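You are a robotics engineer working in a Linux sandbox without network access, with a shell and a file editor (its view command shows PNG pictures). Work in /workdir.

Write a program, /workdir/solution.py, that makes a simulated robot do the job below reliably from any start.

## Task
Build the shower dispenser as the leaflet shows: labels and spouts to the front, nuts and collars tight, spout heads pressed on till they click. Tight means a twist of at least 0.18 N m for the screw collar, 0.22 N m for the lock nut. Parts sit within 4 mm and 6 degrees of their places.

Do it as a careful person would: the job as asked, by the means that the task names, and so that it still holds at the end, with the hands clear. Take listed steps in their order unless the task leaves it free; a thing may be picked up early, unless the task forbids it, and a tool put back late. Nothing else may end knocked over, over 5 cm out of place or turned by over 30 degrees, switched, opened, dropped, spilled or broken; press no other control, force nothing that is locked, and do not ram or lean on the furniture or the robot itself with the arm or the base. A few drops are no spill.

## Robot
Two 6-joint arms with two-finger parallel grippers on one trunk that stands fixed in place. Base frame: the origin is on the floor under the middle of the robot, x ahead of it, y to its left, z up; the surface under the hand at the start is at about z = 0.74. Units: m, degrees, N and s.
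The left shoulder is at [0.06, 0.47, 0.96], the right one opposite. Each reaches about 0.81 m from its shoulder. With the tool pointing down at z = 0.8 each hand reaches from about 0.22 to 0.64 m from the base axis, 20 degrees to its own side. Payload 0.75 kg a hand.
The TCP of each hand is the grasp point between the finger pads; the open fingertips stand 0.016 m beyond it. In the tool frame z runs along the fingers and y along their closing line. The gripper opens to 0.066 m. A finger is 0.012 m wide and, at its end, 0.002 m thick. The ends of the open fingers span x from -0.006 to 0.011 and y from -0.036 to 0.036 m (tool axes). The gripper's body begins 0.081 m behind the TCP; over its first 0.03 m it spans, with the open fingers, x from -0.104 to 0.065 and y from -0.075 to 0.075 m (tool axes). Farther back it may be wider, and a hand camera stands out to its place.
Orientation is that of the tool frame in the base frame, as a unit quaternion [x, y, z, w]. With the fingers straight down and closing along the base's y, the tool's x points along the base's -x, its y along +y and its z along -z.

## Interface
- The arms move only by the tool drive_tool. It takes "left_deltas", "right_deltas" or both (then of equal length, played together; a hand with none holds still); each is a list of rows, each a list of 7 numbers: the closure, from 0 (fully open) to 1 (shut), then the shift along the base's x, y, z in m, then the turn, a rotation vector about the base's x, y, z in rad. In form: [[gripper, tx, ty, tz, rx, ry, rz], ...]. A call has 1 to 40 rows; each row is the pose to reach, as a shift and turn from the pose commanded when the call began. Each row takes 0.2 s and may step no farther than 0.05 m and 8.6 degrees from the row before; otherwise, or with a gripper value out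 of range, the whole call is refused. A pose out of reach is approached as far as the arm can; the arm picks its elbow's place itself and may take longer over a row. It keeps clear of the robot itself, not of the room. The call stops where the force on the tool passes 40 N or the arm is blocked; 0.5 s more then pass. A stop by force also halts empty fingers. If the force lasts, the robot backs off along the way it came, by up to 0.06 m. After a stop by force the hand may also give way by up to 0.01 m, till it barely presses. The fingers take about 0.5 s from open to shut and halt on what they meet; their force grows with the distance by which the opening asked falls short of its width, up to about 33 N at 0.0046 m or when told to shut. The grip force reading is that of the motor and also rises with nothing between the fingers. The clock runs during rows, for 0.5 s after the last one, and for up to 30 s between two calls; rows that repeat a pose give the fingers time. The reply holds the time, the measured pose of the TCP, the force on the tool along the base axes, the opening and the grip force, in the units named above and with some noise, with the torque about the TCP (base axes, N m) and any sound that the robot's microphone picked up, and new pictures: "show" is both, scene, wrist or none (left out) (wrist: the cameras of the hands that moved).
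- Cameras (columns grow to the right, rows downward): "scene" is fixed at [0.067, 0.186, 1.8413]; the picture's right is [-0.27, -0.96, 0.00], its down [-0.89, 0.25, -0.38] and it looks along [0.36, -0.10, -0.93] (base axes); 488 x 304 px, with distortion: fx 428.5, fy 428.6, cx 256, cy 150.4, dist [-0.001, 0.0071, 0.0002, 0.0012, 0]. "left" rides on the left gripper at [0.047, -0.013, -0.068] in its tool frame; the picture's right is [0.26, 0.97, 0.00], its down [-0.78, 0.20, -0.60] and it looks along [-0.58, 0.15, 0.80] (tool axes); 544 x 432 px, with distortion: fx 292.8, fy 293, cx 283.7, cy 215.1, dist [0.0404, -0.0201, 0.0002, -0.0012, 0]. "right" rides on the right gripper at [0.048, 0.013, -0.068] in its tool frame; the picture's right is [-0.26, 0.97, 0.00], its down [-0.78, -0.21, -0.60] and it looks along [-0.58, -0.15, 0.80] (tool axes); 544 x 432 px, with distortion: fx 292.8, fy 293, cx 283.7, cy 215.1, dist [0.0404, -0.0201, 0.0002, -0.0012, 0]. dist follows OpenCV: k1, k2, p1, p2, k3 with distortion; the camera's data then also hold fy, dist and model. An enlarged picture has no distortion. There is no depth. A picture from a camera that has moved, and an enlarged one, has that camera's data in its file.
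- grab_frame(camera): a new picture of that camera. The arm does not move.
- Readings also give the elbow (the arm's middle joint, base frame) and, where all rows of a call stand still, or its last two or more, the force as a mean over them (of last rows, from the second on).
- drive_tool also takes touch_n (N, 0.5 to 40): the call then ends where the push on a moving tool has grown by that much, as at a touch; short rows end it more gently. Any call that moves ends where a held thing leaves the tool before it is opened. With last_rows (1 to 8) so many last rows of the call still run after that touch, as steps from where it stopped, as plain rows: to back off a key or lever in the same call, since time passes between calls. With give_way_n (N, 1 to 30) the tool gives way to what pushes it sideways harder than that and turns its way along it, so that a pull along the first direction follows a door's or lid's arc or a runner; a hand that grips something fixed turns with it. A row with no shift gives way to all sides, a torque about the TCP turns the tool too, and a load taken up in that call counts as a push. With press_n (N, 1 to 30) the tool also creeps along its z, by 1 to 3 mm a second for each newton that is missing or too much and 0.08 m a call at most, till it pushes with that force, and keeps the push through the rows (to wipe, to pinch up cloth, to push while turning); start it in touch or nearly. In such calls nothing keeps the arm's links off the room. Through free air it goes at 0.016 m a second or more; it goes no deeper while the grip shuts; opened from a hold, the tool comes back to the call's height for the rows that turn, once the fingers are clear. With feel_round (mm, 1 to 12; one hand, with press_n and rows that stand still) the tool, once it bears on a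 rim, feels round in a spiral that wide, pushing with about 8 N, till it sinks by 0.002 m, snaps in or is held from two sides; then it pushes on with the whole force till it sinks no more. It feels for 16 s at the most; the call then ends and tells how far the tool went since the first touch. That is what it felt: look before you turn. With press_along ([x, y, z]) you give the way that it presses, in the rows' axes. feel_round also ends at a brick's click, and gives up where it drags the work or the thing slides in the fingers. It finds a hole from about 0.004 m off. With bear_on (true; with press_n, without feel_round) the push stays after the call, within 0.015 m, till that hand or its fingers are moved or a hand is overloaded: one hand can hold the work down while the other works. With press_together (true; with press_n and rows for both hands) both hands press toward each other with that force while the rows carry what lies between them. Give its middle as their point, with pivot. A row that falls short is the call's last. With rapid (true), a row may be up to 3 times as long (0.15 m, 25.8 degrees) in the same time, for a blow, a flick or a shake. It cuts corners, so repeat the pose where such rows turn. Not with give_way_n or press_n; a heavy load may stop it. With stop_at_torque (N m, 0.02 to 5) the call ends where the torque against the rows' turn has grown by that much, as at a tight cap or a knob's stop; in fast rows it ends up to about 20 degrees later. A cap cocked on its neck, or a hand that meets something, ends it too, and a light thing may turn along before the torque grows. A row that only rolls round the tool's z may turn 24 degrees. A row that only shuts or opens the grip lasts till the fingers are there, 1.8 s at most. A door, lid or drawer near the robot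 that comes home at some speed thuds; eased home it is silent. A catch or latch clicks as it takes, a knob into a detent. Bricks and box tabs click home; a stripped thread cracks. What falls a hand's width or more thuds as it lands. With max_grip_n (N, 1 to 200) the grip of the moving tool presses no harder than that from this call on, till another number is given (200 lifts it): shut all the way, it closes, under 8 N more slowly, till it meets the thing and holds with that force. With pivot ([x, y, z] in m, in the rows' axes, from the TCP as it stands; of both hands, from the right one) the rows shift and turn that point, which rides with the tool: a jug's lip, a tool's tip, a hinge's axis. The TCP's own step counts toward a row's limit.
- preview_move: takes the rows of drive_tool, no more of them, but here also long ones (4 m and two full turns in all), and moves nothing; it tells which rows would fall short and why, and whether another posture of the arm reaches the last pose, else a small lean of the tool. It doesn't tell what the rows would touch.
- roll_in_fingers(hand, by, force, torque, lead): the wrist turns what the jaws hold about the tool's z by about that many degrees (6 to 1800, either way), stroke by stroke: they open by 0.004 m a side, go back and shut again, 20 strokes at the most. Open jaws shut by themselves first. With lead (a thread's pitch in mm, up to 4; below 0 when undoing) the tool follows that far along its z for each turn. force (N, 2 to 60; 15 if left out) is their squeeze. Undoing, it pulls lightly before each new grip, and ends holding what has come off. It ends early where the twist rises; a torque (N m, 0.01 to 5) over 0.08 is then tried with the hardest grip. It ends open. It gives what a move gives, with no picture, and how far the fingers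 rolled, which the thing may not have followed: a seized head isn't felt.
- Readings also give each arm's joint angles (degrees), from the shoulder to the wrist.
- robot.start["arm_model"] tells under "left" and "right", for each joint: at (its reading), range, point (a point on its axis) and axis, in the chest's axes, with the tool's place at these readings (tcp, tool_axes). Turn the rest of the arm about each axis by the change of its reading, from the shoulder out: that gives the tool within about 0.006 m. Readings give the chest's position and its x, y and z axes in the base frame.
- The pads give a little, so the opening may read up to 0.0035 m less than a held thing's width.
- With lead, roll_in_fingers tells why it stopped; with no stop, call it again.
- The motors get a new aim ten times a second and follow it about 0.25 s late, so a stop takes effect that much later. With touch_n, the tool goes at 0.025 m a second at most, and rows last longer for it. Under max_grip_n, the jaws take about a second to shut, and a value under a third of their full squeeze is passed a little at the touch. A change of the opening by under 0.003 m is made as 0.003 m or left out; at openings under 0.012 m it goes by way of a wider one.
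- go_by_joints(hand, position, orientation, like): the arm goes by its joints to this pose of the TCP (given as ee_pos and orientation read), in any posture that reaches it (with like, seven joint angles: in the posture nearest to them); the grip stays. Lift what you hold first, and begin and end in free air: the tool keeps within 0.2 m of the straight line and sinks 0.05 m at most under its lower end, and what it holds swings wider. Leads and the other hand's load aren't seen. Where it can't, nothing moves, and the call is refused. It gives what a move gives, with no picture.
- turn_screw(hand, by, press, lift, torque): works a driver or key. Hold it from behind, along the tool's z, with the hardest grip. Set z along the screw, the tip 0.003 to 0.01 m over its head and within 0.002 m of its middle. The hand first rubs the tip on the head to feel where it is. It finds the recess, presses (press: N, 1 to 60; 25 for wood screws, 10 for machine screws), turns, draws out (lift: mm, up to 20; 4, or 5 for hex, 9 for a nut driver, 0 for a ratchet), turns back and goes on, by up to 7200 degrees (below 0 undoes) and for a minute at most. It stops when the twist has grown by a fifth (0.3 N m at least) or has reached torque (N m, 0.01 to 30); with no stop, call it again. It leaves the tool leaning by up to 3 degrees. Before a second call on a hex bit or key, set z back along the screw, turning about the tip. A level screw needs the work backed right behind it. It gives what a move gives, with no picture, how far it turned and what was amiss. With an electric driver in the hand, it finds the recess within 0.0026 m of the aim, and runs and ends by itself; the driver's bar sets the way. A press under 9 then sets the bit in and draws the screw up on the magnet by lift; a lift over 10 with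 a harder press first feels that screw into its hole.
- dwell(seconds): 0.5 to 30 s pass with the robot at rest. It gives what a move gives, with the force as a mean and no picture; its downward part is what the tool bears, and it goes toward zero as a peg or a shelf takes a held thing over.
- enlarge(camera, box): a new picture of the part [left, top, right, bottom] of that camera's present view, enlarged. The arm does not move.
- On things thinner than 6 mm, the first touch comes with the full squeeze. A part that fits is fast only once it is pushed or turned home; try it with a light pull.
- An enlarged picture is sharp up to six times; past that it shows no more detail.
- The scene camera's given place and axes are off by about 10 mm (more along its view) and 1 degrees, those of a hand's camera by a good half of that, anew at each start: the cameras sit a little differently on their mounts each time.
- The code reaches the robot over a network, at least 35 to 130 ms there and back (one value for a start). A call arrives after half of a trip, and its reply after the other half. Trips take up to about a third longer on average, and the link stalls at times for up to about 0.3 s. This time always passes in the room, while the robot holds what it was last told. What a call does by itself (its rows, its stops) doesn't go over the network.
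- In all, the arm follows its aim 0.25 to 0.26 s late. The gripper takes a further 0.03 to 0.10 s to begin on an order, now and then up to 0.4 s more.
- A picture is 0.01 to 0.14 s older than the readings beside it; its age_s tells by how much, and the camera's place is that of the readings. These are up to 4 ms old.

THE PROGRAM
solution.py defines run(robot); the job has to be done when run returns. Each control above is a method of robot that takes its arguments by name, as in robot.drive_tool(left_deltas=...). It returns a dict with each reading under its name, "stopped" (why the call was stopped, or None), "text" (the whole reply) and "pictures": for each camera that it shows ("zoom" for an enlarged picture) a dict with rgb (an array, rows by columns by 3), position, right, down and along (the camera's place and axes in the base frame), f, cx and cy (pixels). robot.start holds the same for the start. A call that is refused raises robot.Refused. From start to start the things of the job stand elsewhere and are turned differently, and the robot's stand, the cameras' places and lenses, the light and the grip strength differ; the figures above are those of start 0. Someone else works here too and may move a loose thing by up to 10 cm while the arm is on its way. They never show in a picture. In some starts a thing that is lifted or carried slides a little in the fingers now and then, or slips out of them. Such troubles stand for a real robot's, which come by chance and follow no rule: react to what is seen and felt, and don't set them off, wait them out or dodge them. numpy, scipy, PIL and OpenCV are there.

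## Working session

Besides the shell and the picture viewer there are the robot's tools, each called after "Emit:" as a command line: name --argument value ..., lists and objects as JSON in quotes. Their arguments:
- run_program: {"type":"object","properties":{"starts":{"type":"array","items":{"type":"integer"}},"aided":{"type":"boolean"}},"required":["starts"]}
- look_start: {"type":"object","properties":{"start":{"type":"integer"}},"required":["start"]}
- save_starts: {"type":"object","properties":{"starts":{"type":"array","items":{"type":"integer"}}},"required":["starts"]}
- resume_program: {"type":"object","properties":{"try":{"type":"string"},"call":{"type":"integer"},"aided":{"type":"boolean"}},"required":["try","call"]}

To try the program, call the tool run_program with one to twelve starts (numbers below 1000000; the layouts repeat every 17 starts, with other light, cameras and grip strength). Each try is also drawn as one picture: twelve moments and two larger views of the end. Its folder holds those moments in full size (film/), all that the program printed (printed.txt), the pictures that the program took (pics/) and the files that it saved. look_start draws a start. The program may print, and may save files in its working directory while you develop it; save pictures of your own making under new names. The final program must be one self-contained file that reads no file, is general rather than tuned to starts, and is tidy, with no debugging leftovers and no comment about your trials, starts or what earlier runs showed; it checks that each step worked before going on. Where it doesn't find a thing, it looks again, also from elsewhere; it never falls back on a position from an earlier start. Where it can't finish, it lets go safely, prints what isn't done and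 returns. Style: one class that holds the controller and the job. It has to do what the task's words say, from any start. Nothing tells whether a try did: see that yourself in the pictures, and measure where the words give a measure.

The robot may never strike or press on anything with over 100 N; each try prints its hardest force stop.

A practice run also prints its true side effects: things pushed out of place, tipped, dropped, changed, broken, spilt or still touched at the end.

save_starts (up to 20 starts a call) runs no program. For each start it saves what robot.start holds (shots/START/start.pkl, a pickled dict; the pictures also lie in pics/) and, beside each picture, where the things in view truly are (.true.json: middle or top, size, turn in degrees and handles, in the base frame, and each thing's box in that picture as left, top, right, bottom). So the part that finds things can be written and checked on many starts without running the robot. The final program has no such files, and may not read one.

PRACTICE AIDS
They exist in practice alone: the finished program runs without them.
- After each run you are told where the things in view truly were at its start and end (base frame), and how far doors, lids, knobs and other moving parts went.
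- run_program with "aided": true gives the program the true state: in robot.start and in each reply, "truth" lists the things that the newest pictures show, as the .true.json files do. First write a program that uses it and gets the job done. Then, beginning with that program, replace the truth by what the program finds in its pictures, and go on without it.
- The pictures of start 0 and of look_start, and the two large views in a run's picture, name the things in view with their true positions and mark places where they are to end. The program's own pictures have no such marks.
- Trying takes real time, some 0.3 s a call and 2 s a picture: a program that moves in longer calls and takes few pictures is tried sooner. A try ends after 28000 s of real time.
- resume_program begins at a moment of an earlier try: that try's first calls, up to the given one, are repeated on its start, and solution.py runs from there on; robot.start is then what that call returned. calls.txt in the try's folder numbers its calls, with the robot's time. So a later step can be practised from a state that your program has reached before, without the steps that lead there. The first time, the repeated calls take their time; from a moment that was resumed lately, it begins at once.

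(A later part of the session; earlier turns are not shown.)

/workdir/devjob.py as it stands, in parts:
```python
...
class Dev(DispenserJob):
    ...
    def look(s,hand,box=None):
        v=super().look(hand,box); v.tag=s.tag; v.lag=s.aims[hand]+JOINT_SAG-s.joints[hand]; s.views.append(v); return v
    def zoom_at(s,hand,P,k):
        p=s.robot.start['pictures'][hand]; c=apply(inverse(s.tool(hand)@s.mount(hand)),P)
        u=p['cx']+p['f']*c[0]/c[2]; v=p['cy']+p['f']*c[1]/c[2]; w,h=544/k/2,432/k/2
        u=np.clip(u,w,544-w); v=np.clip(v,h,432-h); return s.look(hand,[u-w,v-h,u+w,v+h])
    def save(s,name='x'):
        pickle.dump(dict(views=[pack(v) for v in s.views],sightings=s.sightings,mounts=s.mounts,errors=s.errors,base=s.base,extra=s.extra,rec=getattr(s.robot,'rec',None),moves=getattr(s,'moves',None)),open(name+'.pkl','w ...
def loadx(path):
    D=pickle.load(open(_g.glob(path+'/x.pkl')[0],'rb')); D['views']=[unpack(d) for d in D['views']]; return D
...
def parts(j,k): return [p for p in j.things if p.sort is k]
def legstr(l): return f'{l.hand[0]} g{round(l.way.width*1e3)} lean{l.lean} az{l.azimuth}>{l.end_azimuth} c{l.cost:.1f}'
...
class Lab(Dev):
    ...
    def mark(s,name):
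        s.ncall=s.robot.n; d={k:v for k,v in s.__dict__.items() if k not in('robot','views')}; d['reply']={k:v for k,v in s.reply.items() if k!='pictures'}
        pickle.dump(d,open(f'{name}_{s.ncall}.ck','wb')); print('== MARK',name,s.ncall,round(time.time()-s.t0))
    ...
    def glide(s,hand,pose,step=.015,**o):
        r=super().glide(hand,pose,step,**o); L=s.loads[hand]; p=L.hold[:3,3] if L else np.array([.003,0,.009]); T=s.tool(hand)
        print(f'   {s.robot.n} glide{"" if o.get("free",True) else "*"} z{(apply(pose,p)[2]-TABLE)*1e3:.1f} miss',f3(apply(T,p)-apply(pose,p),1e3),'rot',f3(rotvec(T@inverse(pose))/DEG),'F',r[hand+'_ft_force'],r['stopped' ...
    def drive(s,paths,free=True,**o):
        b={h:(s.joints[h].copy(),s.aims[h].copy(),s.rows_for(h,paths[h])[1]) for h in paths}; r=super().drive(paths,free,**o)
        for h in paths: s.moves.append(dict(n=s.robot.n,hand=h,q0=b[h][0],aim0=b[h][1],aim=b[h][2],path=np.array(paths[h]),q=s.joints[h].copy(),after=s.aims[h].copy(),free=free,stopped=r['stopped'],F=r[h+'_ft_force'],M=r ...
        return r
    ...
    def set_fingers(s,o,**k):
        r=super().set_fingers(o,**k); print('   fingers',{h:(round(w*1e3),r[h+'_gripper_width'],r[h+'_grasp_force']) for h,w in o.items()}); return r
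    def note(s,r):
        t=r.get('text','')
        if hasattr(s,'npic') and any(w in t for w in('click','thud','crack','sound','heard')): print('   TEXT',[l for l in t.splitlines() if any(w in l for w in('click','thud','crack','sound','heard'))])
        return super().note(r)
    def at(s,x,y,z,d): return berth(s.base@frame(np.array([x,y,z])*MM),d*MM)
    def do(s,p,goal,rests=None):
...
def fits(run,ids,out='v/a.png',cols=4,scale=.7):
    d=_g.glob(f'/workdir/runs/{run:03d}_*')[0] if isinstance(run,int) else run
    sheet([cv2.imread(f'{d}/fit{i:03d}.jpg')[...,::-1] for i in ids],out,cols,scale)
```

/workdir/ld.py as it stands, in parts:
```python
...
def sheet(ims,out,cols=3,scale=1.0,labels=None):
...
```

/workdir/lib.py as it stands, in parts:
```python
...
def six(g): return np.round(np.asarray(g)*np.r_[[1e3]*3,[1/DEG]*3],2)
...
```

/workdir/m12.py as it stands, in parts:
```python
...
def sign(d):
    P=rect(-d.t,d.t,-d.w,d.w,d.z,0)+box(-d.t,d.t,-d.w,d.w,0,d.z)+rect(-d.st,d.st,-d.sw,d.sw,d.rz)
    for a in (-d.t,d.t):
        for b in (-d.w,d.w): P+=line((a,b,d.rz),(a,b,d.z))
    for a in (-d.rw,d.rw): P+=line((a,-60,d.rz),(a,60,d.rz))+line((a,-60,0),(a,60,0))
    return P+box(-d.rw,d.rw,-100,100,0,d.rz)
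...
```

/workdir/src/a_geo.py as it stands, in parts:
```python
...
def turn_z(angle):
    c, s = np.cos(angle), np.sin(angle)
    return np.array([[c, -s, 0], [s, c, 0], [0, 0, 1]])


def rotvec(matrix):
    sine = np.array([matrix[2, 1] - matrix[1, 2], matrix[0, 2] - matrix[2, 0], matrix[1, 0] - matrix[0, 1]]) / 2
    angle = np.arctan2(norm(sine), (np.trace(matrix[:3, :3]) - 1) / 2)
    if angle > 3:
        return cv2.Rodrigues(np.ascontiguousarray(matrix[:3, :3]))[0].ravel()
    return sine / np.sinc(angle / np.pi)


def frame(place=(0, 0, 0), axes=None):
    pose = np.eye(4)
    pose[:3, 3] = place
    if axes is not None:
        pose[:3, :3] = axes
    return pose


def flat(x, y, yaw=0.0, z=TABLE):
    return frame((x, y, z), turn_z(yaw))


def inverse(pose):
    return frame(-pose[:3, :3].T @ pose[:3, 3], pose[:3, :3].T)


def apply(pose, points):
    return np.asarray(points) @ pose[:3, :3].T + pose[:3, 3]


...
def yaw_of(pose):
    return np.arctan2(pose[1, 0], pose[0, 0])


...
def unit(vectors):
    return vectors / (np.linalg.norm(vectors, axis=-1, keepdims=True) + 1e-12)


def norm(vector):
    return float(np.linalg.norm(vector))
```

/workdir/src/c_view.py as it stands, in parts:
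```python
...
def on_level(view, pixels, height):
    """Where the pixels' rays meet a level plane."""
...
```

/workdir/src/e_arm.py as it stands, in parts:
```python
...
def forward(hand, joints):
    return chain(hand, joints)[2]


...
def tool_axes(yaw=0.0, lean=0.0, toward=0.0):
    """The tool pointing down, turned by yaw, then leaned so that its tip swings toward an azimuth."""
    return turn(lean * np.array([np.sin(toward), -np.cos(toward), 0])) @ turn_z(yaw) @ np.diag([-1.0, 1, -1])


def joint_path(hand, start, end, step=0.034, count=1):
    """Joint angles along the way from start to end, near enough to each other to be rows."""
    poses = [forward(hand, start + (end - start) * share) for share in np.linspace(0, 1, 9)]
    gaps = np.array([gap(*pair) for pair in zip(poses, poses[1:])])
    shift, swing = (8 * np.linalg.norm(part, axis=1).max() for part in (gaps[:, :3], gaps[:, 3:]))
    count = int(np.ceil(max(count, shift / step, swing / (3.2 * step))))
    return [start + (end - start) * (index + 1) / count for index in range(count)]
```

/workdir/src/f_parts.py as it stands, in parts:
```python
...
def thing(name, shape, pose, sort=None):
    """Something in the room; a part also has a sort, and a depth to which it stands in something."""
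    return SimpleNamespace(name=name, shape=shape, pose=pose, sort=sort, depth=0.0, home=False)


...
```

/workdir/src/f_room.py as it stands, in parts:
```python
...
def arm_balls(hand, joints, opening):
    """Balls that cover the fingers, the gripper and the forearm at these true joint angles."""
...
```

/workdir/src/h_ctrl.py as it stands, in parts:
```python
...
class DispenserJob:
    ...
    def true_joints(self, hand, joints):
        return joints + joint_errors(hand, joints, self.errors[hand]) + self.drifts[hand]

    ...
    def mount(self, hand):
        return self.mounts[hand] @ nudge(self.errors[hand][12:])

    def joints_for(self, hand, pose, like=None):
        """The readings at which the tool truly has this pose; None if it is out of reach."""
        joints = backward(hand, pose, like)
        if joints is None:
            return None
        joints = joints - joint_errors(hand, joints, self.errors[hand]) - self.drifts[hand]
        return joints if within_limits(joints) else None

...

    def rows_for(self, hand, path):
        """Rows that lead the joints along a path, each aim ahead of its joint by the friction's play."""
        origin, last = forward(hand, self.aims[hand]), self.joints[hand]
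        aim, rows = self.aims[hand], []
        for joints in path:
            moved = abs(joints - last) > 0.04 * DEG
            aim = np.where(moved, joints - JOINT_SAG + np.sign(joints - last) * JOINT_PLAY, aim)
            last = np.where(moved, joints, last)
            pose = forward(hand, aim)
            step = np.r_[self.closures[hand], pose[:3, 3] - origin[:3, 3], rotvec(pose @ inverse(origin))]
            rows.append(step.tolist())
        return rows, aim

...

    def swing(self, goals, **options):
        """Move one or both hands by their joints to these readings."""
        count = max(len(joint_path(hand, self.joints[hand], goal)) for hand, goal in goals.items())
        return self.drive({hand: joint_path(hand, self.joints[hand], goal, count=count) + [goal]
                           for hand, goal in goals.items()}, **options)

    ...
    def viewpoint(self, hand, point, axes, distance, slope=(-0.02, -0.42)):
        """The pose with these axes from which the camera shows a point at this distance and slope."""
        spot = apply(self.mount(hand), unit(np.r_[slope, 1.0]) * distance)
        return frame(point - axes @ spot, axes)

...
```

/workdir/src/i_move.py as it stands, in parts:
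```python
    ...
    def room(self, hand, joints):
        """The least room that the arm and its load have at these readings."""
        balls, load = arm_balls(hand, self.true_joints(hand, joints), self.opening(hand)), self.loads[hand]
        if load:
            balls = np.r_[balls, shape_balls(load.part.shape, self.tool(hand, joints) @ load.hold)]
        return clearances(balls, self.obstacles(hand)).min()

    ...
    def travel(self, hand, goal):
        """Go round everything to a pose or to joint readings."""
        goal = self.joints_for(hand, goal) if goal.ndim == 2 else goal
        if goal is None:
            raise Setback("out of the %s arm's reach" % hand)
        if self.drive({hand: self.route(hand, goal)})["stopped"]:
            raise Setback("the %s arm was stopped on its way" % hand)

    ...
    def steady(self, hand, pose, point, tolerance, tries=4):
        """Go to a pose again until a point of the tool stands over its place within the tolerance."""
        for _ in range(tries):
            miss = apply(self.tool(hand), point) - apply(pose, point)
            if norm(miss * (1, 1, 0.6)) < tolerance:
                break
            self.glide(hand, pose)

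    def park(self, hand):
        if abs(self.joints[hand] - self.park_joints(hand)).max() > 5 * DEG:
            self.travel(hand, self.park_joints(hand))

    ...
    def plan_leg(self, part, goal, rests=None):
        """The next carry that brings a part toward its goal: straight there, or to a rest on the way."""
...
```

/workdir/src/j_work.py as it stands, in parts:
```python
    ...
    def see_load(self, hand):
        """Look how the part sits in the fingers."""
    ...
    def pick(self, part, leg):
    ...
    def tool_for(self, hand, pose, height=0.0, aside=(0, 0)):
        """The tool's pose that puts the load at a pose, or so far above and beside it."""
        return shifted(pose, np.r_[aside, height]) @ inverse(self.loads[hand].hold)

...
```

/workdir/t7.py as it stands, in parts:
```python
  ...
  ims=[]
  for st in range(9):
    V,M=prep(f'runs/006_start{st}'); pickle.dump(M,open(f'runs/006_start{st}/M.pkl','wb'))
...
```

```bash
cd /workdir; cat > solution.py <<'E'
exec(open('/workdir/devjob.py').read())
def run(robot):
    j=Lab(robot,'/workdir/runs/010_start0/locking_yoke_250.ck')
    try:
        j.things=[t for t in j.things if t.sort is not NUT]
        for k,x,y,a in ((NUT,.233,-.21,0),(NUT,.229,-.334,0),(COLLAR,.437,-.236,0),(HEAD,.321,-.404,-9)): j.things.append(thing(k.name,k.shape,flat(x,y,a*DEG),k))
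        p=parts(j,NUT)[0]; goal=j.at(0,-132,116.3,9); l=j.plan_leg(p,goal); print(legstr(l)); h=l.hand
        j.park('left'); j.pick(p,l)
        pose=goal.pose@frame(axes=turn_z((l.end_azimuth-l.azimuth)*DEG))
        j.travel(h,j.tool_for(h,pose,.021)); j.see_load(h); L=j.loads[h]
        j.glide(h,j.tool_for(h,pose,.012),.006); j.steady(h,j.tool_for(h,pose,.012),L.hold[:3,3],.0005,6)
        j.mark('over')
        j.glide(h,j.tool_for(h,pose,.003),.003,free=False); j.look(h)
        def turn_by(pose,deg,z,step=6,**o):
            path=[]; q=j.joints[h]; n=int(abs(deg)/step)
            for k in range(1,n+1):
                q=j.joints_for(h,j.tool_for(h,pose@frame(axes=turn_z(deg*DEG*k/n)),z),q); path.append(q)
            r=j.drive({h:path+path[-1:]},free=False,**o); end=pose@frame(axes=turn_z(deg*DEG)); g=gap(end,p.pose)
            print(j.robot.n,'turn',deg,'miss',six(g),'F',r[h+'_ft_force'],'M',r[h+'_moment'],'w',r[h+'_gripper_width'],r['stopped']); return end
        hh=lambda:(p.pose-goal.pose)[2,3]
        j.set_fingers({h:0},max_grip_n=12)
        for s in range(14):
            for k in range(3): pose=turn_by(pose,-30,hh()-.003)
            j.set_fingers({h:.036}); z=hh(); pose=turn_by(pose,90,z,step=8)
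            j.steady(h,j.tool_for(h,pose,z),L.way.pads,.001,2)
            if s%2==0: j.tag='nut'; j.look(h)
            j.set_fingers({h:0})
            if s in(1,5,9,13): j.mark('s%d'%s)
        j.extra['truth']=j.robot.grab_frame(camera=h).get('truth')
    finally: j.save()
E
```

```text
(no output)
```

Emit:
resume_program --try "runs/010_start0" --call 250 --aided true

```text
start 0: the program crashed; ended at 371 s after 10 calls; force stops 0; side effects: none; picture: runs/012_start0/film.png
truly, at the start (base frame, m): shampoo flask middle [0.588, 0.272, 0.805], turned -104.0 degrees; shampoo sign middle [0.489, 0.234, 0.761], turned -92.0 degrees; pump insert middle [0.506, -0.152, 0.824], turned -86.0 degrees; conditioner flask middle [0.513, 0.137, 0.805], turned -35.0 degrees; conditioner sign middle [0.495, 0.374, 0.761], turned -92.0 degrees; pump insert middle [0.51, -0.212, 0.824], turned -86.0 degrees; body wash flask middle [0.433, 0.513, 0.805], turned -67.0 degrees; body wash sign middle [0.492, 0.304, 0.761], turned -92.0 degrees; pump insert middle [0.514, -0.271, 0.824], turned -86.0 degrees; locking yoke middle [0.251, 0.011, 0.754], turned -93.0 degrees; drip pan middle [0.34, 0.317, 0.749], turned -92.0 degrees; drip grid middle [0.226, 0.327, 0.754], turned -77.0 degrees; screw collar middle [0.391, -0.139, 0.749], turned -87.0 degrees; spout head middle [0.311, -0.209, 0.751], turned -127.0 degrees; screw collar middle [0.4, -0.295, 0.749], turned -59.0 degrees; spout head middle [0.278, -0.281, 0.751], turned -98.0 degrees
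truly, at the end (base frame, m): shampoo flask middle [0.438, 0.102, 0.811], turned -89.0 degrees; shampoo sign middle [0.396, 0.101, 0.779], turned -90.0 degrees; pump insert middle [0.506, -0.152, 0.824], turned -86.0 degrees; conditioner flask middle [0.438, 0.029, 0.811], turned -90.0 degrees; conditioner sign middle [0.397, 0.029, 0.779], turned -90.0 degrees; pump insert middle [0.51, -0.212, 0.824], turned -86.0 degrees; body wash flask middle [0.438, -0.042, 0.811], turned -92.0 degrees; body wash sign middle [0.396, -0.042, 0.779], turned -89.0 degrees; pump insert middle [0.514, -0.271, 0.824], turned -86.0 degrees; locking yoke middle [0.437, 0.031, 0.854], turned -90.0 degrees; drip pan middle [0.359, 0.03, 0.755], turned 90.0 degrees; drip grid middle [0.361, 0.03, 0.764], turned 90.0 degrees; screw collar middle [0.391, -0.139, 0.749], turned -87.0 degrees; spout head middle [0.311, -0.209, 0.751], turned -127.0 degrees; screw collar middle [0.4, -0.295, 0.749], turned -59.0 degrees; spout head middle [0.278, -0.281, 0.751], turned -98.0 degrees
Traceback (most recent call last):
  File "solution.py", line 8, in run
    j.park('left'); j.pick(p,l)
                    ~~~~~~^^^^^
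  File "SRC", line 1219, in pick
    raise Setback("the fingers missed the %s" % part.name)
<run_path>.Setback: the fingers missed the lock nut
```

```bash
cd /workdir; cut -c1-130 runs/012_start0/log.txt; ls runs/012_start0 runs/012_start0/film; python -c "
exec(open('/workdir/devjob.py').read())
fits(12,[37],scale=1.3,cols=1)
D=loadx('runs/012_start0'); t=[r for r in D['rec'] if r[1]=='grab_frame'][0][3].get('truth'); print([x for x in t if 'nut' in x['name']], len(t))"
```

```text
r g27 lean10 az195>150 c1.1
   fingers {'right': (43, 0.0429, 0.1)}
  fit#37 lock nut rest share 0.77 n81 [ 0.67 -1.85 -0.57  0.01 -0.04  0.  ]
   256 glide z36.1 miss [ 0.8   0.69 -0.33] rot [-0.05 -0.24  0.23] F [1.8, 0.8, 3.1] 
   257 glide z11.4 miss [ 0.07  0.63 -1.17] rot [0.3  0.04 0.18] F [1.2, 1.0, 2.2] 
   fingers {'right': (0, 0.0, 25.6)}
   fingers {'right': (43, 0.0432, 0.0)}
   260 glide z80.4 miss [-1.41  0.51  1.67] rot [0.4  0.07 0.37] F [-0.7, -0.2, -5.2] 
runs/012_start0:
calls.txt
film
film.png
fit037.jpg
log.txt
pics
printed.txt
solution.py
x.pkl

runs/012_start0/film:
00_0s.png
01_28s.png
02_45s.png
03_76s.png
04_93s.png
05_120s.png
06_143s.png
07_178s.png
08_210s.png
09_261s.png
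10_306s.png
11_371s.png
[] 16
```

View /workdir/v/a.png

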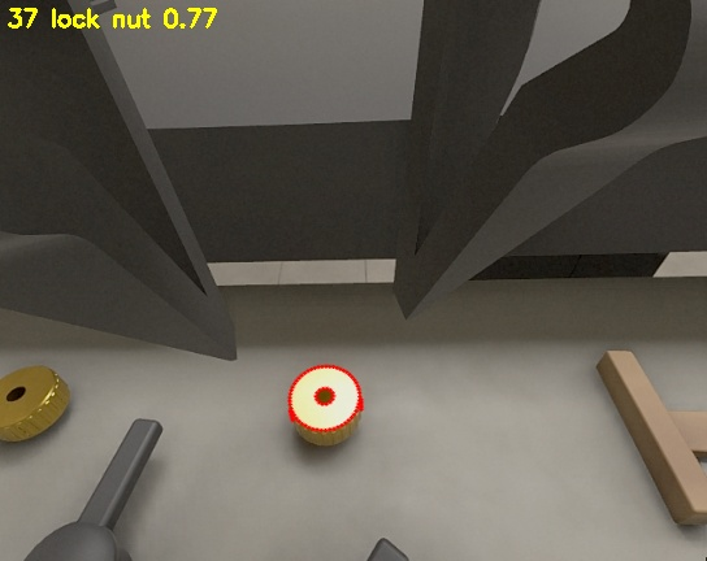

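```bash
cd /workdir; python -c "
exec(open('/workdir/devjob.py').read())
D=loadx('runs/012_start0')
for r in D['rec'][6:]: print(r[0],r[1],r[3]['t'],r[3]['right_ee_pos'],r[3]['right_gripper_width'],r[3]['text'].splitlines()[-1][:100])
im=cv2.imread('runs/012_start0/film.png'); print(im.shape); cv2.imwrite('v/a.png',im[-im.shape[0]*2//5:])"
```

```text
256 drive_tool 364.4 [0.2419, -0.2049, 0.7835] 0.0429 chest axes: [[1.0, 0.0, 0.0], [0.0, 1.0, 0.0], [0.0, 0.0, 1.0]]
257 drive_tool 366.0 [0.2367, -0.206, 0.7582] 0.0429 chest axes: [[1.0, 0.0, 0.0], [0.0, 1.0, 0.0], [0.0, 0.0, 1.0]]
258 drive_tool 367.4 [0.2355, -0.2067, 0.7573] 0.0 chest axes: [[1.0, 0.0, 0.0], [0.0, 1.0, 0.0], [0.0, 0.0, 1.0]]
259 drive_tool 368.9 [0.2351, -0.207, 0.757] 0.0432 chest axes: [[1.0, 0.0, 0.0], [0.0, 1.0, 0.0], [0.0, 0.0, 1.0]]
260 drive_tool 370.7 [0.2478, -0.2035, 0.8297] 0.0432 chest axes: [[1.0, 0.0, 0.0], [0.0, 1.0, 0.0], [0.0, 0.0, 1.0]]
(1000, 1280, 3)
```

View /workdir/v/a.png

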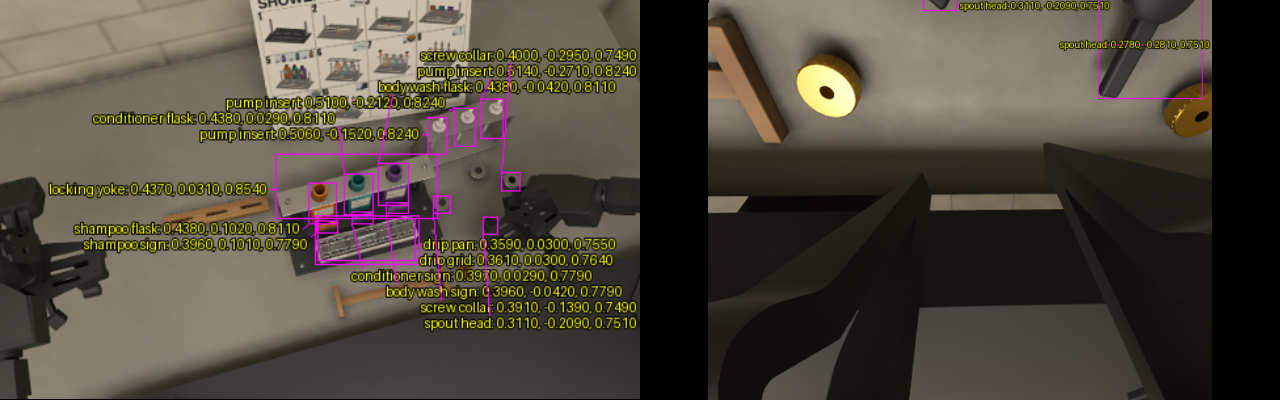

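```bash
cd /workdir; sed -i 's/p=parts(j,NUT)\[0\]/p=parts(j,NUT)[1]/' solution.py
```

```text
(no output)
```

Emit:
resume_program --try "runs/010_start0" --call 250

```text
start 0: the program crashed; ended at 367 s after 11 calls; force stops 0; side effects: none; picture: runs/013_start0/film.png
truly, at the start (base frame, m): shampoo flask middle [0.588, 0.272, 0.805], turned -104.0 degrees; shampoo sign middle [0.489, 0.234, 0.761], turned -92.0 degrees; pump insert middle [0.506, -0.152, 0.824], turned -86.0 degrees; conditioner flask middle [0.513, 0.137, 0.805], turned -35.0 degrees; conditioner sign middle [0.495, 0.374, 0.761], turned -92.0 degrees; pump insert middle [0.51, -0.212, 0.824], turned -86.0 degrees; body wash flask middle [0.433, 0.513, 0.805], turned -67.0 degrees; body wash sign middle [0.492, 0.304, 0.761], turned -92.0 degrees; pump insert middle [0.514, -0.271, 0.824], turned -86.0 degrees; locking yoke middle [0.251, 0.011, 0.754], turned -93.0 degrees; drip pan middle [0.34, 0.317, 0.749], turned -92.0 degrees; drip grid middle [0.226, 0.327, 0.754], turned -77.0 degrees; screw collar middle [0.391, -0.139, 0.749], turned -87.0 degrees; spout head middle [0.311, -0.209, 0.751], turned -127.0 degrees; screw collar middle [0.4, -0.295, 0.749], turned -59.0 degrees; spout head middle [0.278, -0.281, 0.751], turned -98.0 degrees
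truly, at the end (base frame, m): shampoo flask middle [0.438, 0.102, 0.811], turned -89.0 degrees; shampoo sign middle [0.396, 0.101, 0.779], turned -90.0 degrees; pump insert middle [0.506, -0.152, 0.824], turned -86.0 degrees; conditioner flask middle [0.438, 0.029, 0.811], turned -90.0 degrees; conditioner sign middle [0.397, 0.029, 0.779], turned -90.0 degrees; pump insert middle [0.51, -0.212, 0.824], turned -86.0 degrees; body wash flask middle [0.438, -0.042, 0.811], turned -92.0 degrees; body wash sign middle [0.396, -0.042, 0.779], turned -89.0 degrees; pump insert middle [0.514, -0.271, 0.824], turned -86.0 degrees; locking yoke middle [0.437, 0.031, 0.854], turned -90.0 degrees; drip pan middle [0.359, 0.03, 0.755], turned 90.0 degrees; drip grid middle [0.361, 0.03, 0.764], turned 90.0 degrees; screw collar middle [0.391, -0.139, 0.749], turned -87.0 degrees; spout head middle [0.311, -0.209, 0.751], turned -127.0 degrees; screw collar middle [0.4, -0.295, 0.749], turned -59.0 degrees; spout head middle [0.278, -0.281, 0.751], turned -98.0 degrees
Traceback (most recent call last):
  File "solution.py", line 8, in run
    j.park('left'); j.pick(p,l)
                    ~~~~~~^^^^^
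  File "SRC", line 1219, in pick
    raise Setback("the fingers missed the %s" % part.name)
<run_path>.Setback: the fingers missed the lock nut
```

```bash
cd /workdir; cut -c1-150 runs/013_start0/log.txt | grep -v "glide " | sed 's/  */ /g' | head -90
```

```text
r g27 lean-12 az30>150 c1.2
 fingers {'right': (43, 0.0429, 0.0)}
 fit#37 lock nut rest share 0.69 n81 [ 0.99 1.01 0.03 0. 0.01 -0. ]
 fingers {'right': (0, 0.0, 26.3)}
 fingers {'right': (43, 0.0432, 0.0)}
```

```bash
cd /workdir; grep glide runs/013_start0/log.txt | cut -c1-100; python -c "
import cv2,numpy as np
a=cv2.imread('runs/013_start0/film.png')[-400:,700:1220]; b=cv2.resize(cv2.imread('runs/013_start0/fit037.jpg'),(504,400))[::-1,::-1]; cv2.imwrite('v/a.png',np.hstack([b,a]))"
```

```text
   255 glide z36.5 miss [ 0.62 -0.33 -3.21] rot [-0.13  0.18 -0.32] F [2.4, 0.9, 3.5] 
   256 glide z12.0 miss [-0.38  1.14 -0.17] rot [ 0.01  0.04 -0.11] F [1.6, -0.3, 3.3] 
   257 glide z12.0 miss [1.68 1.44 1.77] rot [ 0.39 -0.52  0.46] F [4.1, 4.1, -6.1] 
   258 glide z12.0 miss [-1.99 -0.2  -0.92] rot [-0.01  0.12 -0.3 ] F [1.3, 1.1, 3.5] 
   261 glide z80.5 miss [-0.6   0.6   0.86] rot [ 0.   -0.04 -0.09] F [-0.8, -0.1, -5.8] 
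```

View /workdir/v/a.png

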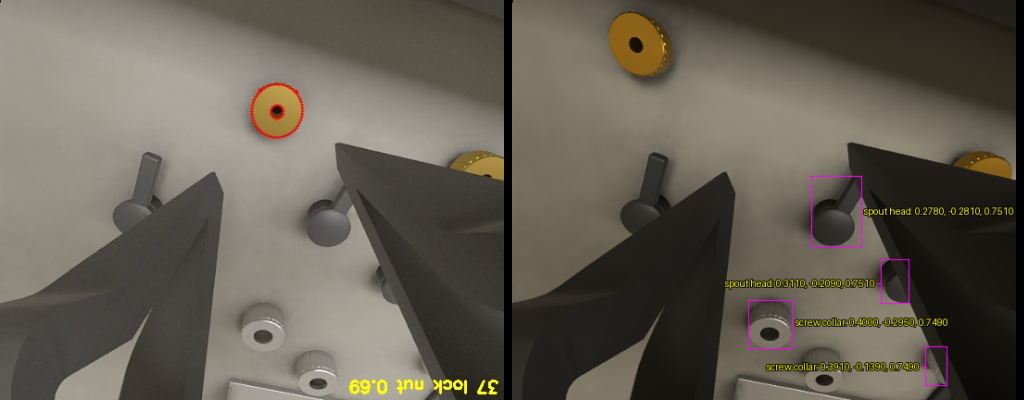

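```bash
cd /workdir; python - <<'E'
s=open('solution.py').read()
s=s.replace("j.park('left'); j.pick(p,l)","""j.park('left')
        g0=j.glide
        def g1(*a,**k):
            r=g0(*a,**k); j.look(h); return r
        j.glide=g1
        for k in range(3):
            try: j.pick(p,l); break
            except Setback as e:
                print(e); v=j.look(h); c=v.rgb.astype(int); m=((c[...,0]-c[...,2]>60)&(c[...,1]-c[...,2]>40)).astype(np.uint8); n,_,st,ce=cv2.connectedComponentsWithStats(m)
                P=on_level(v,ce[1+st[1:,4].argmax()],.757); print(P); p.pose=flat(*P[:2]); l=j.plan_leg(p,goal); print(legstr(l))
        del j.glide""")
open('solution.py','w').write(s)
E
```

```text
(no output)
```

Emit:
resume_program --try "runs/010_start0" --call 250

```text
start 0: the program crashed; ended at 399 s after 42 calls; force stops 0; side effects: none; picture: runs/014_start0/film.png
truly, at the start (base frame, m): shampoo flask middle [0.588, 0.272, 0.805], turned -104.0 degrees; shampoo sign middle [0.489, 0.234, 0.761], turned -92.0 degrees; pump insert middle [0.506, -0.152, 0.824], turned -86.0 degrees; conditioner flask middle [0.513, 0.137, 0.805], turned -35.0 degrees; conditioner sign middle [0.495, 0.374, 0.761], turned -92.0 degrees; pump insert middle [0.51, -0.212, 0.824], turned -86.0 degrees; body wash flask middle [0.433, 0.513, 0.805], turned -67.0 degrees; body wash sign middle [0.492, 0.304, 0.761], turned -92.0 degrees; pump insert middle [0.514, -0.271, 0.824], turned -86.0 degrees; locking yoke middle [0.251, 0.011, 0.754], turned -93.0 degrees; drip pan middle [0.34, 0.317, 0.749], turned -92.0 degrees; drip grid middle [0.226, 0.327, 0.754], turned -77.0 degrees; screw collar middle [0.391, -0.139, 0.749], turned -87.0 degrees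; spout head middle [0.311, -0.209, 0.751], turned -127.0 degrees; screw collar middle [0.4, -0.295, 0.749], turned -59.0 degrees; spout head middle [0.278, -0.281, 0.751], turned -98.0 degrees
truly, at the end (base frame, m): shampoo flask middle [0.438, 0.102, 0.811], turned -89.0 degrees; shampoo sign middle [0.396, 0.101, 0.779], turned -90.0 degrees; pump insert middle [0.506, -0.152, 0.824], turned -86.0 degrees; conditioner flask middle [0.438, 0.029, 0.811], turned -90.0 degrees; conditioner sign middle [0.397, 0.029, 0.779], turned -90.0 degrees; pump insert middle [0.51, -0.212, 0.824], turned -86.0 degrees; body wash flask middle [0.438, -0.042, 0.811], turned -92.0 degrees; body wash sign middle [0.396, -0.042, 0.779], turned -89.0 degrees; pump insert middle [0.514, -0.271, 0.824], turned -86.0 degrees; locking yoke middle [0.437, 0.031, 0.854], turned -90.0 degrees; drip pan middle [0.359, 0.03, 0.755], turned 90.0 degrees; drip grid middle [0.361, 0.03, 0.764], turned 90.0 degrees; screw collar middle [0.391, -0.139, 0.749], turned -87.0 degrees; spout head middle [0.311, -0.209, 0.751], turned -127.0 degrees; screw collar middle [0.4, -0.295, 0.749], turned -59.0 degrees; spout head middle [0.278, -0.281, 0.751], turned -98.0 degrees
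Traceback (most recent call last):
  File "solution.py", line 34, in run
    j.set_fingers({h:.036}); z=hh(); pose=turn_by(pose,90,z,step=8)
                                          ~~~~~~~^^^^^^^^^^^^^^^^^^
  File "solution.py", line 28, in turn_by
    r=j.drive({h:path+path[-1:]},free=False,**o); end=pose@frame(axes=turn_z(deg*DEG)); g=gap(end,p.pose)
  File "<string>", line 63, in drive
  File "SRC", line 850, in drive
    reply = self.note(self.robot.drive_tool(**{hand + "_deltas": planned[hand][0] for hand in paths}, **options))
                      ~~~~~~~~~~~~~~~~~~~~~^^^^^^^^^^^^^^^^^^^^^^^^^^^^^^^^^^^^^^^^^^^^^^^^^^^^^^^^^^^^^^^^^^^^^
  File "<string>", line 41, in g
Refused: row 1 steps farther than a row can; nothing moved
```

```bash
cd /workdir; cut -c1-150 runs/014_start0/log.txt | grep -v "glide " | sed 's/  */ /g' | head -70;  python -c "
exec(open('/workdir/devjob.py').read())
D=loadx('runs/014_start0'); sheet([gam(v.rgb)[::-1,::-1] for v in D['views'][:18]],'v/a.png',cols=6,scale=.48,labels=range(18))"
```

```text
r g27 lean-12 az30>150 c1.2
 fingers {'right': (43, 0.0429, 0.0)}
 fit#37 lock nut rest share 0.69 n81 [ 0.99 1.01 0.03 0. 0.01 -0. ]
 fingers {'right': (0, 0.0, 26.0)}
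 fingers {'right': (43, 0.0432, 0.1)}
the fingers missed the lock nut
[ 0.21891205 -0.40978949 0.757 ]
r g27 lean-12 az0>150 c1.3
 fingers {'right': (43, 0.0432, 0.1)}
 fit#38 lock nut rest share 0.67 n81 [ 1.23 -0.5 -0.01 0. -0.01 -0. ]
 fingers {'right': (0, 0.0244, 32.7)}
 fit#39 lock nut held share 0.77 n49 [ 0.29 0.1 1.5 -0.21 0.24 -0.05]
 fit#40 lock nut held share 0.81 n47 [-0.11 -0.13 0.14 0.55 0.34 0.11]
== MARK over 284 37
 285 glide* z119.3 miss [-0.1 0.21 1.58] rot [ 0.18 -0.11 -0.04] F [3.2, 4.9, 6.4] 
 fingers {'right': (0, 0.0244, 14.7)}
288 turn -30 miss [ 0.27 -0.08 4.36 -0.11 0.19 0.24] F [-9.7, -11.1, 0.9] M [0.02, -0.2, 0.13] w 0.0244 None
289 turn -30 miss [ 0.01 -0.09 4.08 -0.38 0.67 0.21] F [-11.2, -12.4, 0.7] M [0.05, -0.03, 0.15] w 0.0244 None
290 turn -30 miss [-0.03 0.02 3.84 -0.58 0.87 0.18] F [-12.8, -12.5, -1.4] M [0.04, -0.21, 0.17] w 0.0244 None
 fingers {'right': (36, 0.0354, 0.1)}
```

View /workdir/v/a.png

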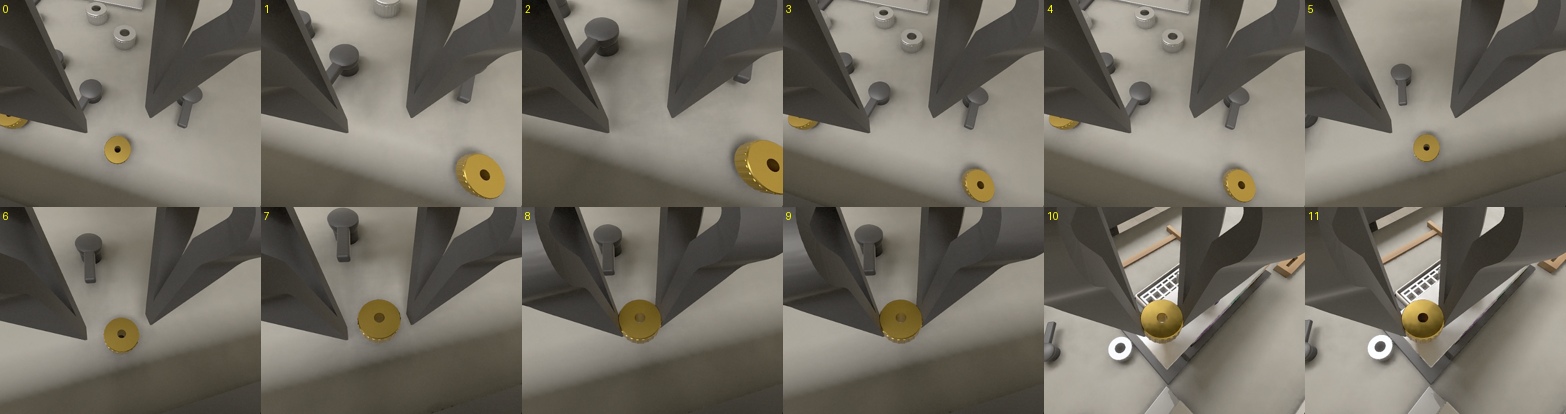

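```bash
cd /workdir; python - <<'E'
p='/workdir/src/h_ctrl.py'; s=open(p).read()
a=s.index('    def rows_for'); b=s.index('    def swing')
s=s[:a]+'''    def aims_along(self, hand, path):
        """Aims, a row apart, that lead the joints along a path, each ahead of its joint by the friction's play."""
        aims, last = [self.aims[hand]], self.joints[hand]
        for joints in path:
            moved = abs(joints - last) > 0.04 * DEG
            aim = np.where(moved, joints - JOINT_SAG + np.sign(joints - last) * JOINT_PLAY, aims[-1])
            last = np.where(moved, joints, last)
            aims += joint_path(hand, aims[-1], aim, 0.042)
        return aims

    def drive(self, paths, free=True, **options):
        """Follow paths of joint readings; free says that the hands end up touching nothing."""
        aims = {hand: self.aims_along(hand, path) for hand, path in paths.items()}
        length = max(len(each) for each in aims.values())
        for first in range(0, length - 1, 40):
            for hand, each in aims.items():
                poses = [forward(hand, aim) for aim in (each + each[-1:] * (length - len(each)))[first:first + 41]]
                options[hand + "_deltas"] = [
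                    [self.closures[hand], *(pose - poses[0])[:3, 3].tolist(), *rotvec(pose @ inverse(poses[0])).tolist()]
                    for pose in poses[1:]]
            reply = self.note(self.robot.drive_tool(**options))
            if reply["stopped"]:
                break
        for hand, path in paths.items():
            aim = aims[hand][-1] + free * LEARNING * (self.joints[hand] - path[-1])
            rest = self.joints[hand] - JOINT_SAG
            play = 0 if reply["stopped"] else JOINT_PLAY + 0.15 * DEG if free else np.pi
            self.aims[hand] = np.clip(aim, rest - play, rest + play)
        return reply

'''+s[b:]
open(p,'w').write(s)
p='/workdir/devjob.py'; s=open(p).read()
s=s.replace("s.rows_for(h,paths[h])[1]","s.aims_along(h,paths[h])[-1]")
s=s.replace('''    def at(s,x,y,z,d)''','''    def relink(s):
        for L in s.loads.values():
            if L: assert any(L.part is t for t in s.things)
    def at(s,x,y,z,d)''')
open(p,'w').write(s)
s=open('solution.py').read()
a=s.index("        j.things=["); b=s.index("        j.glide(h,j.tool_for(h,pose,.003)")
s=s[:a]+"        h='right'; L=j.loads[h]; p=L.part; goal=j.at(0,-132,116.3,9); pose=goal.pose@frame(axes=turn_z(yaw_of(p.pose)-yaw_of(goal.pose)))\n"+s[b:]
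s=s.replace("010_start0/locking_yoke_250","014_start0/over_284").replace("step=8","step=7").replace("range(14)","range(9)").replace("(1,5,9,13)","(3,4,5,8)")
open('solution.py','w').write(s)
E
tail -3 runs/014_start0/calls.txt
```

```text
289 396.0 s drive_tool
290 397.7 s drive_tool
291 398.9 s drive_tool
```

Emit:
resume_program --try "runs/014_start0" --call 284

```text
start 0: the program ran to its end; ended at 507 s after 68 calls; force stops 0; side effects: dp knob1 is still touched; picture: runs/015_start0/film.png
truly, at the start (base frame, m): shampoo flask middle [0.588, 0.272, 0.805], turned -104.0 degrees; shampoo sign middle [0.489, 0.234, 0.761], turned -92.0 degrees; pump insert middle [0.506, -0.152, 0.824], turned -86.0 degrees; conditioner flask middle [0.513, 0.137, 0.805], turned -35.0 degrees; conditioner sign middle [0.495, 0.374, 0.761], turned -92.0 degrees; pump insert middle [0.51, -0.212, 0.824], turned -86.0 degrees; body wash flask middle [0.433, 0.513, 0.805], turned -67.0 degrees; body wash sign middle [0.492, 0.304, 0.761], turned -92.0 degrees; pump insert middle [0.514, -0.271, 0.824], turned -86.0 degrees; locking yoke middle [0.251, 0.011, 0.754], turned -93.0 degrees; drip pan middle [0.34, 0.317, 0.749], turned -92.0 degrees; drip grid middle [0.226, 0.327, 0.754], turned -77.0 degrees; screw collar middle [0.391, -0.139, 0.749], turned -87.0 degrees; spout head middle [0.311, -0.209, 0.751], turned -127.0 degrees; screw collar middle [0.4, -0.295, 0.749], turned -59.0 degrees; spout head middle [0.278, -0.281, 0.751], turned -98.0 degrees
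truly, at the end (base frame, m): shampoo flask middle [0.438, 0.102, 0.811], turned -89.0 degrees; shampoo sign middle [0.396, 0.101, 0.779], turned -90.0 degrees; pump insert middle [0.506, -0.152, 0.824], turned -86.0 degrees; conditioner flask middle [0.438, 0.029, 0.811], turned -90.0 degrees; conditioner sign middle [0.397, 0.029, 0.779], turned -90.0 degrees; pump insert middle [0.51, -0.212, 0.824], turned -86.0 degrees; body wash flask middle [0.438, -0.042, 0.811], turned -92.0 degrees; body wash sign middle [0.396, -0.042, 0.779], turned -89.0 degrees; pump insert middle [0.514, -0.271, 0.824], turned -86.0 degrees; locking yoke middle [0.437, 0.031, 0.854], turned -90.0 degrees; drip pan middle [0.359, 0.03, 0.755], turned 90.0 degrees; drip grid middle [0.361, 0.03, 0.764], turned 90.0 degrees; screw collar middle [0.391, -0.139, 0.749], turned -87.0 degrees; spout head middle [0.311, -0.209, 0.751], turned -127.0 degrees; screw collar middle [0.4, -0.295, 0.749], turned -59.0 degrees; spout head middle [0.278, -0.281, 0.751], turned -98.0 degrees
```

```bash
cd /workdir; cut -c1-150 runs/015_start0/log.txt | grep -v "glide " | grep -v "turn 90" | grep -v "(36," | sed 's/  */ /g' | head -70
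```

```text
 285 glide* z119.3 miss [0.14 0.17 1.51] rot [ 0.19 -0.12 -0.15] F [3.1, 4.3, 5.3] 
 fingers {'right': (0, 0.0244, 14.6)}
288 turn -30 miss [ 0.18 -0.03 4.21 -0.13 0.26 0.3 ] F [-8.8, -11.2, 0.5] M [0.01, -0.2, 0.16] w 0.0244 None
289 turn -30 miss [ 0.02 -0.03 4.15 -0.26 0.68 0.37] F [-11.5, -12.3, 0.3] M [-0.04, -0.18, 0.15] w 0.0244 None
290 turn -30 miss [ 0.03 -0.15 3.93 -0.78 0.71 0.27] F [-0.4, -0.5, 3.4] M [-0.17, 0.13, 0.14] w 0.0244 None
 fingers {'right': (0, 0.0246, 9.7)}
295 turn -30 miss [ 0.22 -0.04 2.75 -0.22 0.32 0.21] F [-8.6, -9.8, -1.0] M [0.15, -0.18, 0.15] w 0.0246 None
296 turn -30 miss [ 0.32 0.01 2.56 -0.49 0.64 0.24] F [-10.3, -11.3, 1.4] M [0.05, -0.11, 0.19] w 0.0246 None
297 turn -30 miss [ 0.24 -0.02 2.26 -0.75 0.71 0.4 ] F [-8.1, -9.5, 1.6] M [-0.03, 0.07, 0.1] w 0.0246 None
 fingers {'right': (0, 0.0246, 9.9)}
303 turn -30 miss [ 0.04 -0.13 1.15 -0.1 0.39 -0.01] F [-9.6, -10.4, 2.0] M [0.08, -0.11, 0.11] w 0.0246 None
304 turn -30 miss [ 0.17 -0.15 0.99 -0.19 0.54 0.15] F [-11.3, -12.5, 0.6] M [0.0, -0.19, 0.14] w 0.0246 None
305 turn -30 miss [-0.04 -0.12 0.58 -0.35 1.29 0.08] F [-15.0, -15.1, 1.3] M [0.01, -0.18, 0.11] w 0.0246 None
 fingers {'right': (0, 0.0246, 10.2)}
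310 turn -30 miss [ 0.72 -0.04 -0.07 -0.35 0.49 0.07] F [-9.7, -11.1, -1.1] M [0.12, -0.13, 0.2] w 0.0246 None
311 turn -30 miss [ 0.53 -0.09 -0.38 -0.31 0.74 0.1 ] F [-11.6, -12.4, 1.3] M [0.04, -0.07, 0.1] w 0.0246 None
312 turn -30 miss [ 0.58 -0.04 -0.5 -0.81 0.68 0.35] F [-11.7, -12.4, 0.0] M [0.03, -0.03, 0.1] w 0.0246 None
 fingers {'right': (0, 0.0246, 9.9)}
== MARK s3 316 45
317 turn -30 miss [-0.23 -0.03 -2.72 -0.16 0.53 0.2 ] F [-8.5, -10.1, -0.5] M [0.1, -0.2, 0.15] w 0.0246 None
318 turn -30 miss [-0.4 -0.2 -2.99 -0.33 0.82 0.13] F [-11.9, -12.9, 0.4] M [0.1, -0.02, 0.08] w 0.0246 None
319 turn -30 miss [-0.46 -0.08 -3.14 -0.58 1.16 0.24] F [-11.8, -12.5, 1.6] M [-0.05, -0.04, 0.16] w 0.0246 None
 fingers {'right': (0, 0.0246, 10.3)}
== MARK s4 325 62
326 turn -30 miss [-0.34 -0.2 -4.3 -0.27 0.1 -0.27] F [-9.7, -10.1, 1.7] M [0.15, -0.06, 0.16] w 0.0246 None
327 turn -30 miss [-0.54 0.04 -4.49 -0.3 0.75 -0.07] F [-5.5, -5.2, 1.6] M [-0.17, 0.09, 0.12] w 0.0246 None
328 turn -30 miss [-0.81 -0.23 -4.58 -0.38 1.18 0.13] F [-14.5, -14.4, 2.1] M [0.01, -0.12, 0.15] w 0.0246 None
 fingers {'right': (0, 0.0246, 10.2)}
== MARK s5 331 76
332 turn -30 miss [ 0.76 -0.1 -5.63 -0.37 0.04 0.01] F [-9.2, -9.4, 0.1] M [0.12, 0.0, 0.13] w 0.0246 None
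333 turn -30 miss [ 0.37 -0.15 -5.71 -0.31 0.5 0.27] F [-9.8, -10.6, 0.6] M [0.04, -0.17, 0.18] w 0.0246 None
334 turn -30 miss [ 0.4 0.18 -5.73 -0.34 0.56 0.05] F [-10.7, -11.2, 0.3] M [0.15, -0.08, 0.12] w 0.0246 None
 fingers {'right': (0, 0.0246, 9.2)}
339 turn -30 miss [-0.24 -0.16 -5.61 -0.15 0.22 -0. ] F [-10.3, -11.4, 1.6] M [0.01, 0.0, 0.14] w 0.0246 None
340 turn -30 miss [-0.63 -0.06 -5.58 -0.23 0.95 0.05] F [-11.6, -12.7, 1.3] M [0.04, -0.1, 0.16] w 0.0246 None
341 turn -30 miss [-0.42 -0.21 -5.8 -0.47 0.92 -0.03] F [-13.0, -13.3, 3.1] M [0.06, -0.07, 0.13] w 0.0246 None
 fingers {'right': (0, 0.0246, 9.8)}
345 turn -30 miss [ 0.19 -0.06 -5.66 -0.13 0.48 -0.04] F [-9.5, -11.4, 1.8] M [0.06, -0.12, 0.16] w 0.0246 None
346 turn -30 miss [ 0.27 -0.2 -5.61 -0.16 0.55 0.17] F [-11.9, -13.1, 1.1] M [0.01, -0.17, 0.17] w 0.0246 None
347 turn -30 miss [ 0.22 -0.01 -5.71 -0.75 0.74 -0.07] F [-11.6, -12.9, 1.4] M [0.11, -0.01, 0.19] w 0.0246 None
 fingers {'right': (0, 0.0246, 9.6)}
== MARK s8 351 113
```

```bash
cd /workdir; cat >> devjob.py <<'E'
def observe(j,h,P,want,d=.3,n=3000):
    """dev: put the idle camera at about this direction of view"""
    o=HANDS[1-HANDS.index(h)]; B=arm_balls(o,j.true_joints(o,j.joints[o]),.066); rng=np.random.default_rng(0); best=None
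    for t in range(n):
        az=np.arctan2(want[1],want[0])+rng.normal()*.4
        M=j.viewpoint(h,P,tool_axes(az+rng.normal()*.3,rng.uniform(0,70)*DEG,az),d*rng.uniform(.9,1.3)); q=j.joints_for(h,M)
        if q is None or q[2]<30*DEG: continue
        c=norm(unit(P-(M@j.mount(h))[:3,3])-unit(np.array(want,float)))
        if best is not None and c>best[0] or j.room(h,q)<.02: continue
        A=arm_balls(h,j.true_joints(h,q),.066)
        if (np.linalg.norm(A[:,None,:3]-B[None,:,:3],axis=2)-A[:,None,3]-B[None,:,3]).min()>.07: best=(c,q)
    j.travel(h,best[1])
def peek(j,h,P,k=6):
    v=j.zoom_at(h,P,k); j.npic+=1; cv2.imwrite(f'fit{j.npic:03d}.jpg',cv2.putText(gam(v.rgb)[::-1,::-1,::-1].copy(),f'{j.npic} c{j.robot.n}',(5,20),0,.6,(0,255,255),2)); print('  peek',j.npic)
E
cat > solution.py <<'E'
exec(open('/workdir/devjob.py').read())
def run(robot):
    j=Lab(robot,'/workdir/runs/015_start0/s8_351.ck')
    try:
        h='right'; L=j.loads[h]; p=L.part; goal=j.at(0,-132,116.3,9); pose=goal.pose@frame(axes=turn_z(yaw_of(p.pose)-yaw_of(goal.pose)))
        P=apply(goal.pose,(0,0,.006)); observe(j,'left',P,(.7,-.7,-.1)); peek(j,'left',P)
        def turn_by(pose,deg,z,step=6,**o):
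            path=[]; q=j.joints[h]; n=int(abs(deg)/step)
            for k in range(1,n+1):
                q=j.joints_for(h,j.tool_for(h,pose@frame(axes=turn_z(deg*DEG*k/n)),z),q); path.append(q)
            r=j.drive({h:path+path[-1:]*2},free=False,**o); end=pose@frame(axes=turn_z(deg*DEG)); g=gap(end,p.pose)
            print(j.robot.n,'turn',deg,'miss',six(g),'F',r[h+'_ft_force'],'M',r[h+'_moment'],'w',r[h+'_gripper_width'],r[h+'_grasp_force'],r['stopped']); return end
        for f in (12,12,20,20,200,200):
            j.set_fingers({h:.036}); j.glide(h,j.tool_for(h,pose,.001)); j.steady(h,j.tool_for(h,pose,.001),L.way.pads,.001,3); j.set_fingers({h:0},max_grip_n=f)
            for k in range(3): pose=turn_by(pose,-30,0.)
            peek(j,'left',P)
            j.set_fingers({h:.036}); pose=turn_by(pose,90,.001,step=7); peek(j,'left',P)
    finally: j.save()
E
```

```text
(no output)
```

Emit:
resume_program --try "runs/015_start0" --call 351

```text
start 0: the program crashed; ended at 514 s after 1 calls; force stops 0; side effects: dp knob1 is still touched; picture: runs/016_start0/film.png
truly, at the start (base frame, m): shampoo flask middle [0.588, 0.272, 0.805], turned -104.0 degrees; shampoo sign middle [0.489, 0.234, 0.761], turned -92.0 degrees; pump insert middle [0.506, -0.152, 0.824], turned -86.0 degrees; conditioner flask middle [0.513, 0.137, 0.805], turned -35.0 degrees; conditioner sign middle [0.495, 0.374, 0.761], turned -92.0 degrees; pump insert middle [0.51, -0.212, 0.824], turned -86.0 degrees; body wash flask middle [0.433, 0.513, 0.805], turned -67.0 degrees; body wash sign middle [0.492, 0.304, 0.761], turned -92.0 degrees; pump insert middle [0.514, -0.271, 0.824], turned -86.0 degrees; locking yoke middle [0.251, 0.011, 0.754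], turned -93.0 degrees; drip pan middle [0.34, 0.317, 0.749], turned -92.0 degrees; drip grid middle [0.226, 0.327, 0.754], turned -77.0 degrees; screw collar middle [0.391, -0.139, 0.749], turned -87.0 degrees; spout head middle [0.311, -0.209, 0.751], turned -127.0 degrees; screw collar middle [0.4, -0.295, 0.749], turned -59.0 degrees; spout head middle [0.278, -0.281, 0.751], turned -98.0 degrees
truly, at the end (base frame, m): shampoo flask middle [0.438, 0.102, 0.811], turned -89.0 degrees; shampoo sign middle [0.396, 0.101, 0.779], turned -90.0 degrees; conditioner flask middle [0.438, 0.029, 0.811], turned -90.0 degrees; conditioner sign middle [0.397, 0.029, 0.779], turned -90.0 degrees; pump insert middle [0.51, -0.212, 0.824], turned -86.0 degrees; body wash flask middle [0.438, -0.042, 0.811], turned -92.0 degrees; body wash sign middle [0.396, -0.042, 0.779], turned -89.0 degrees; pump insert middle [0.514, -0.271, 0.824], turned -86.0 degrees; locking yoke middle [0.437, 0.031, 0.854], turned -90.0 degrees; drip pan middle [0.359, 0.03, 0.755], turned 90.0 degrees; drip grid middle [0.361, 0.03, 0.764], turned 90.0 degrees; screw collar middle [0.391, -0.139, 0.749], turned -87.0 degrees; spout head middle [0.311, -0.209, 0.751], turned -127.0 degrees; screw collar middle [0.4, -0.295, 0.749], turned -59.0 degrees; spout head middle [0.278, -0.281, 0.751], turned -98.0 degrees; screw collar middle [0.439, -0.235, 0.749], turned 167.0 degrees
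Traceback (most recent call last):
  File "solution.py", line 6, in run
    P=apply(goal.pose,(0,0,.006)); observe(j,'left',P,(.7,-.7,-.1)); peek(j,'left',P)
                                                                     ~~~~^^^^^^^^^^^^
  File "<string>", line 104, in peek
  File "<string>", line 9, in zoom_at
KeyError: 'left'
```

```bash
cd /workdir; cut -c1-150 runs/016_start0/log.txt | grep -E "turn -|TEXT" | sed 's/  */ /g' | head -70; python -c "
exec(open('/workdir/devjob.py').read())
fits(16,[41,42,43,45,47,49,51,53],scale=.7)"
```

```text
[ WARN:0@0.371] global loadsave.cpp:275 findDecoder imread_('/workdir/runs/016_start0/fit041.jpg'): can't open/read file: check file path/integrity
Traceback (most recent call last):
  File "<string>", line 3, in <module>
    fits(16,[41,42,43,45,47,49,51,53],scale=.7)
    ~~~~^^^^^^^^^^^^^^^^^^^^^^^^^^^^^^^^^^^^^^^
  File "<string>", line 90, in fits
TypeError: 'NoneType' object is not subscriptable
```

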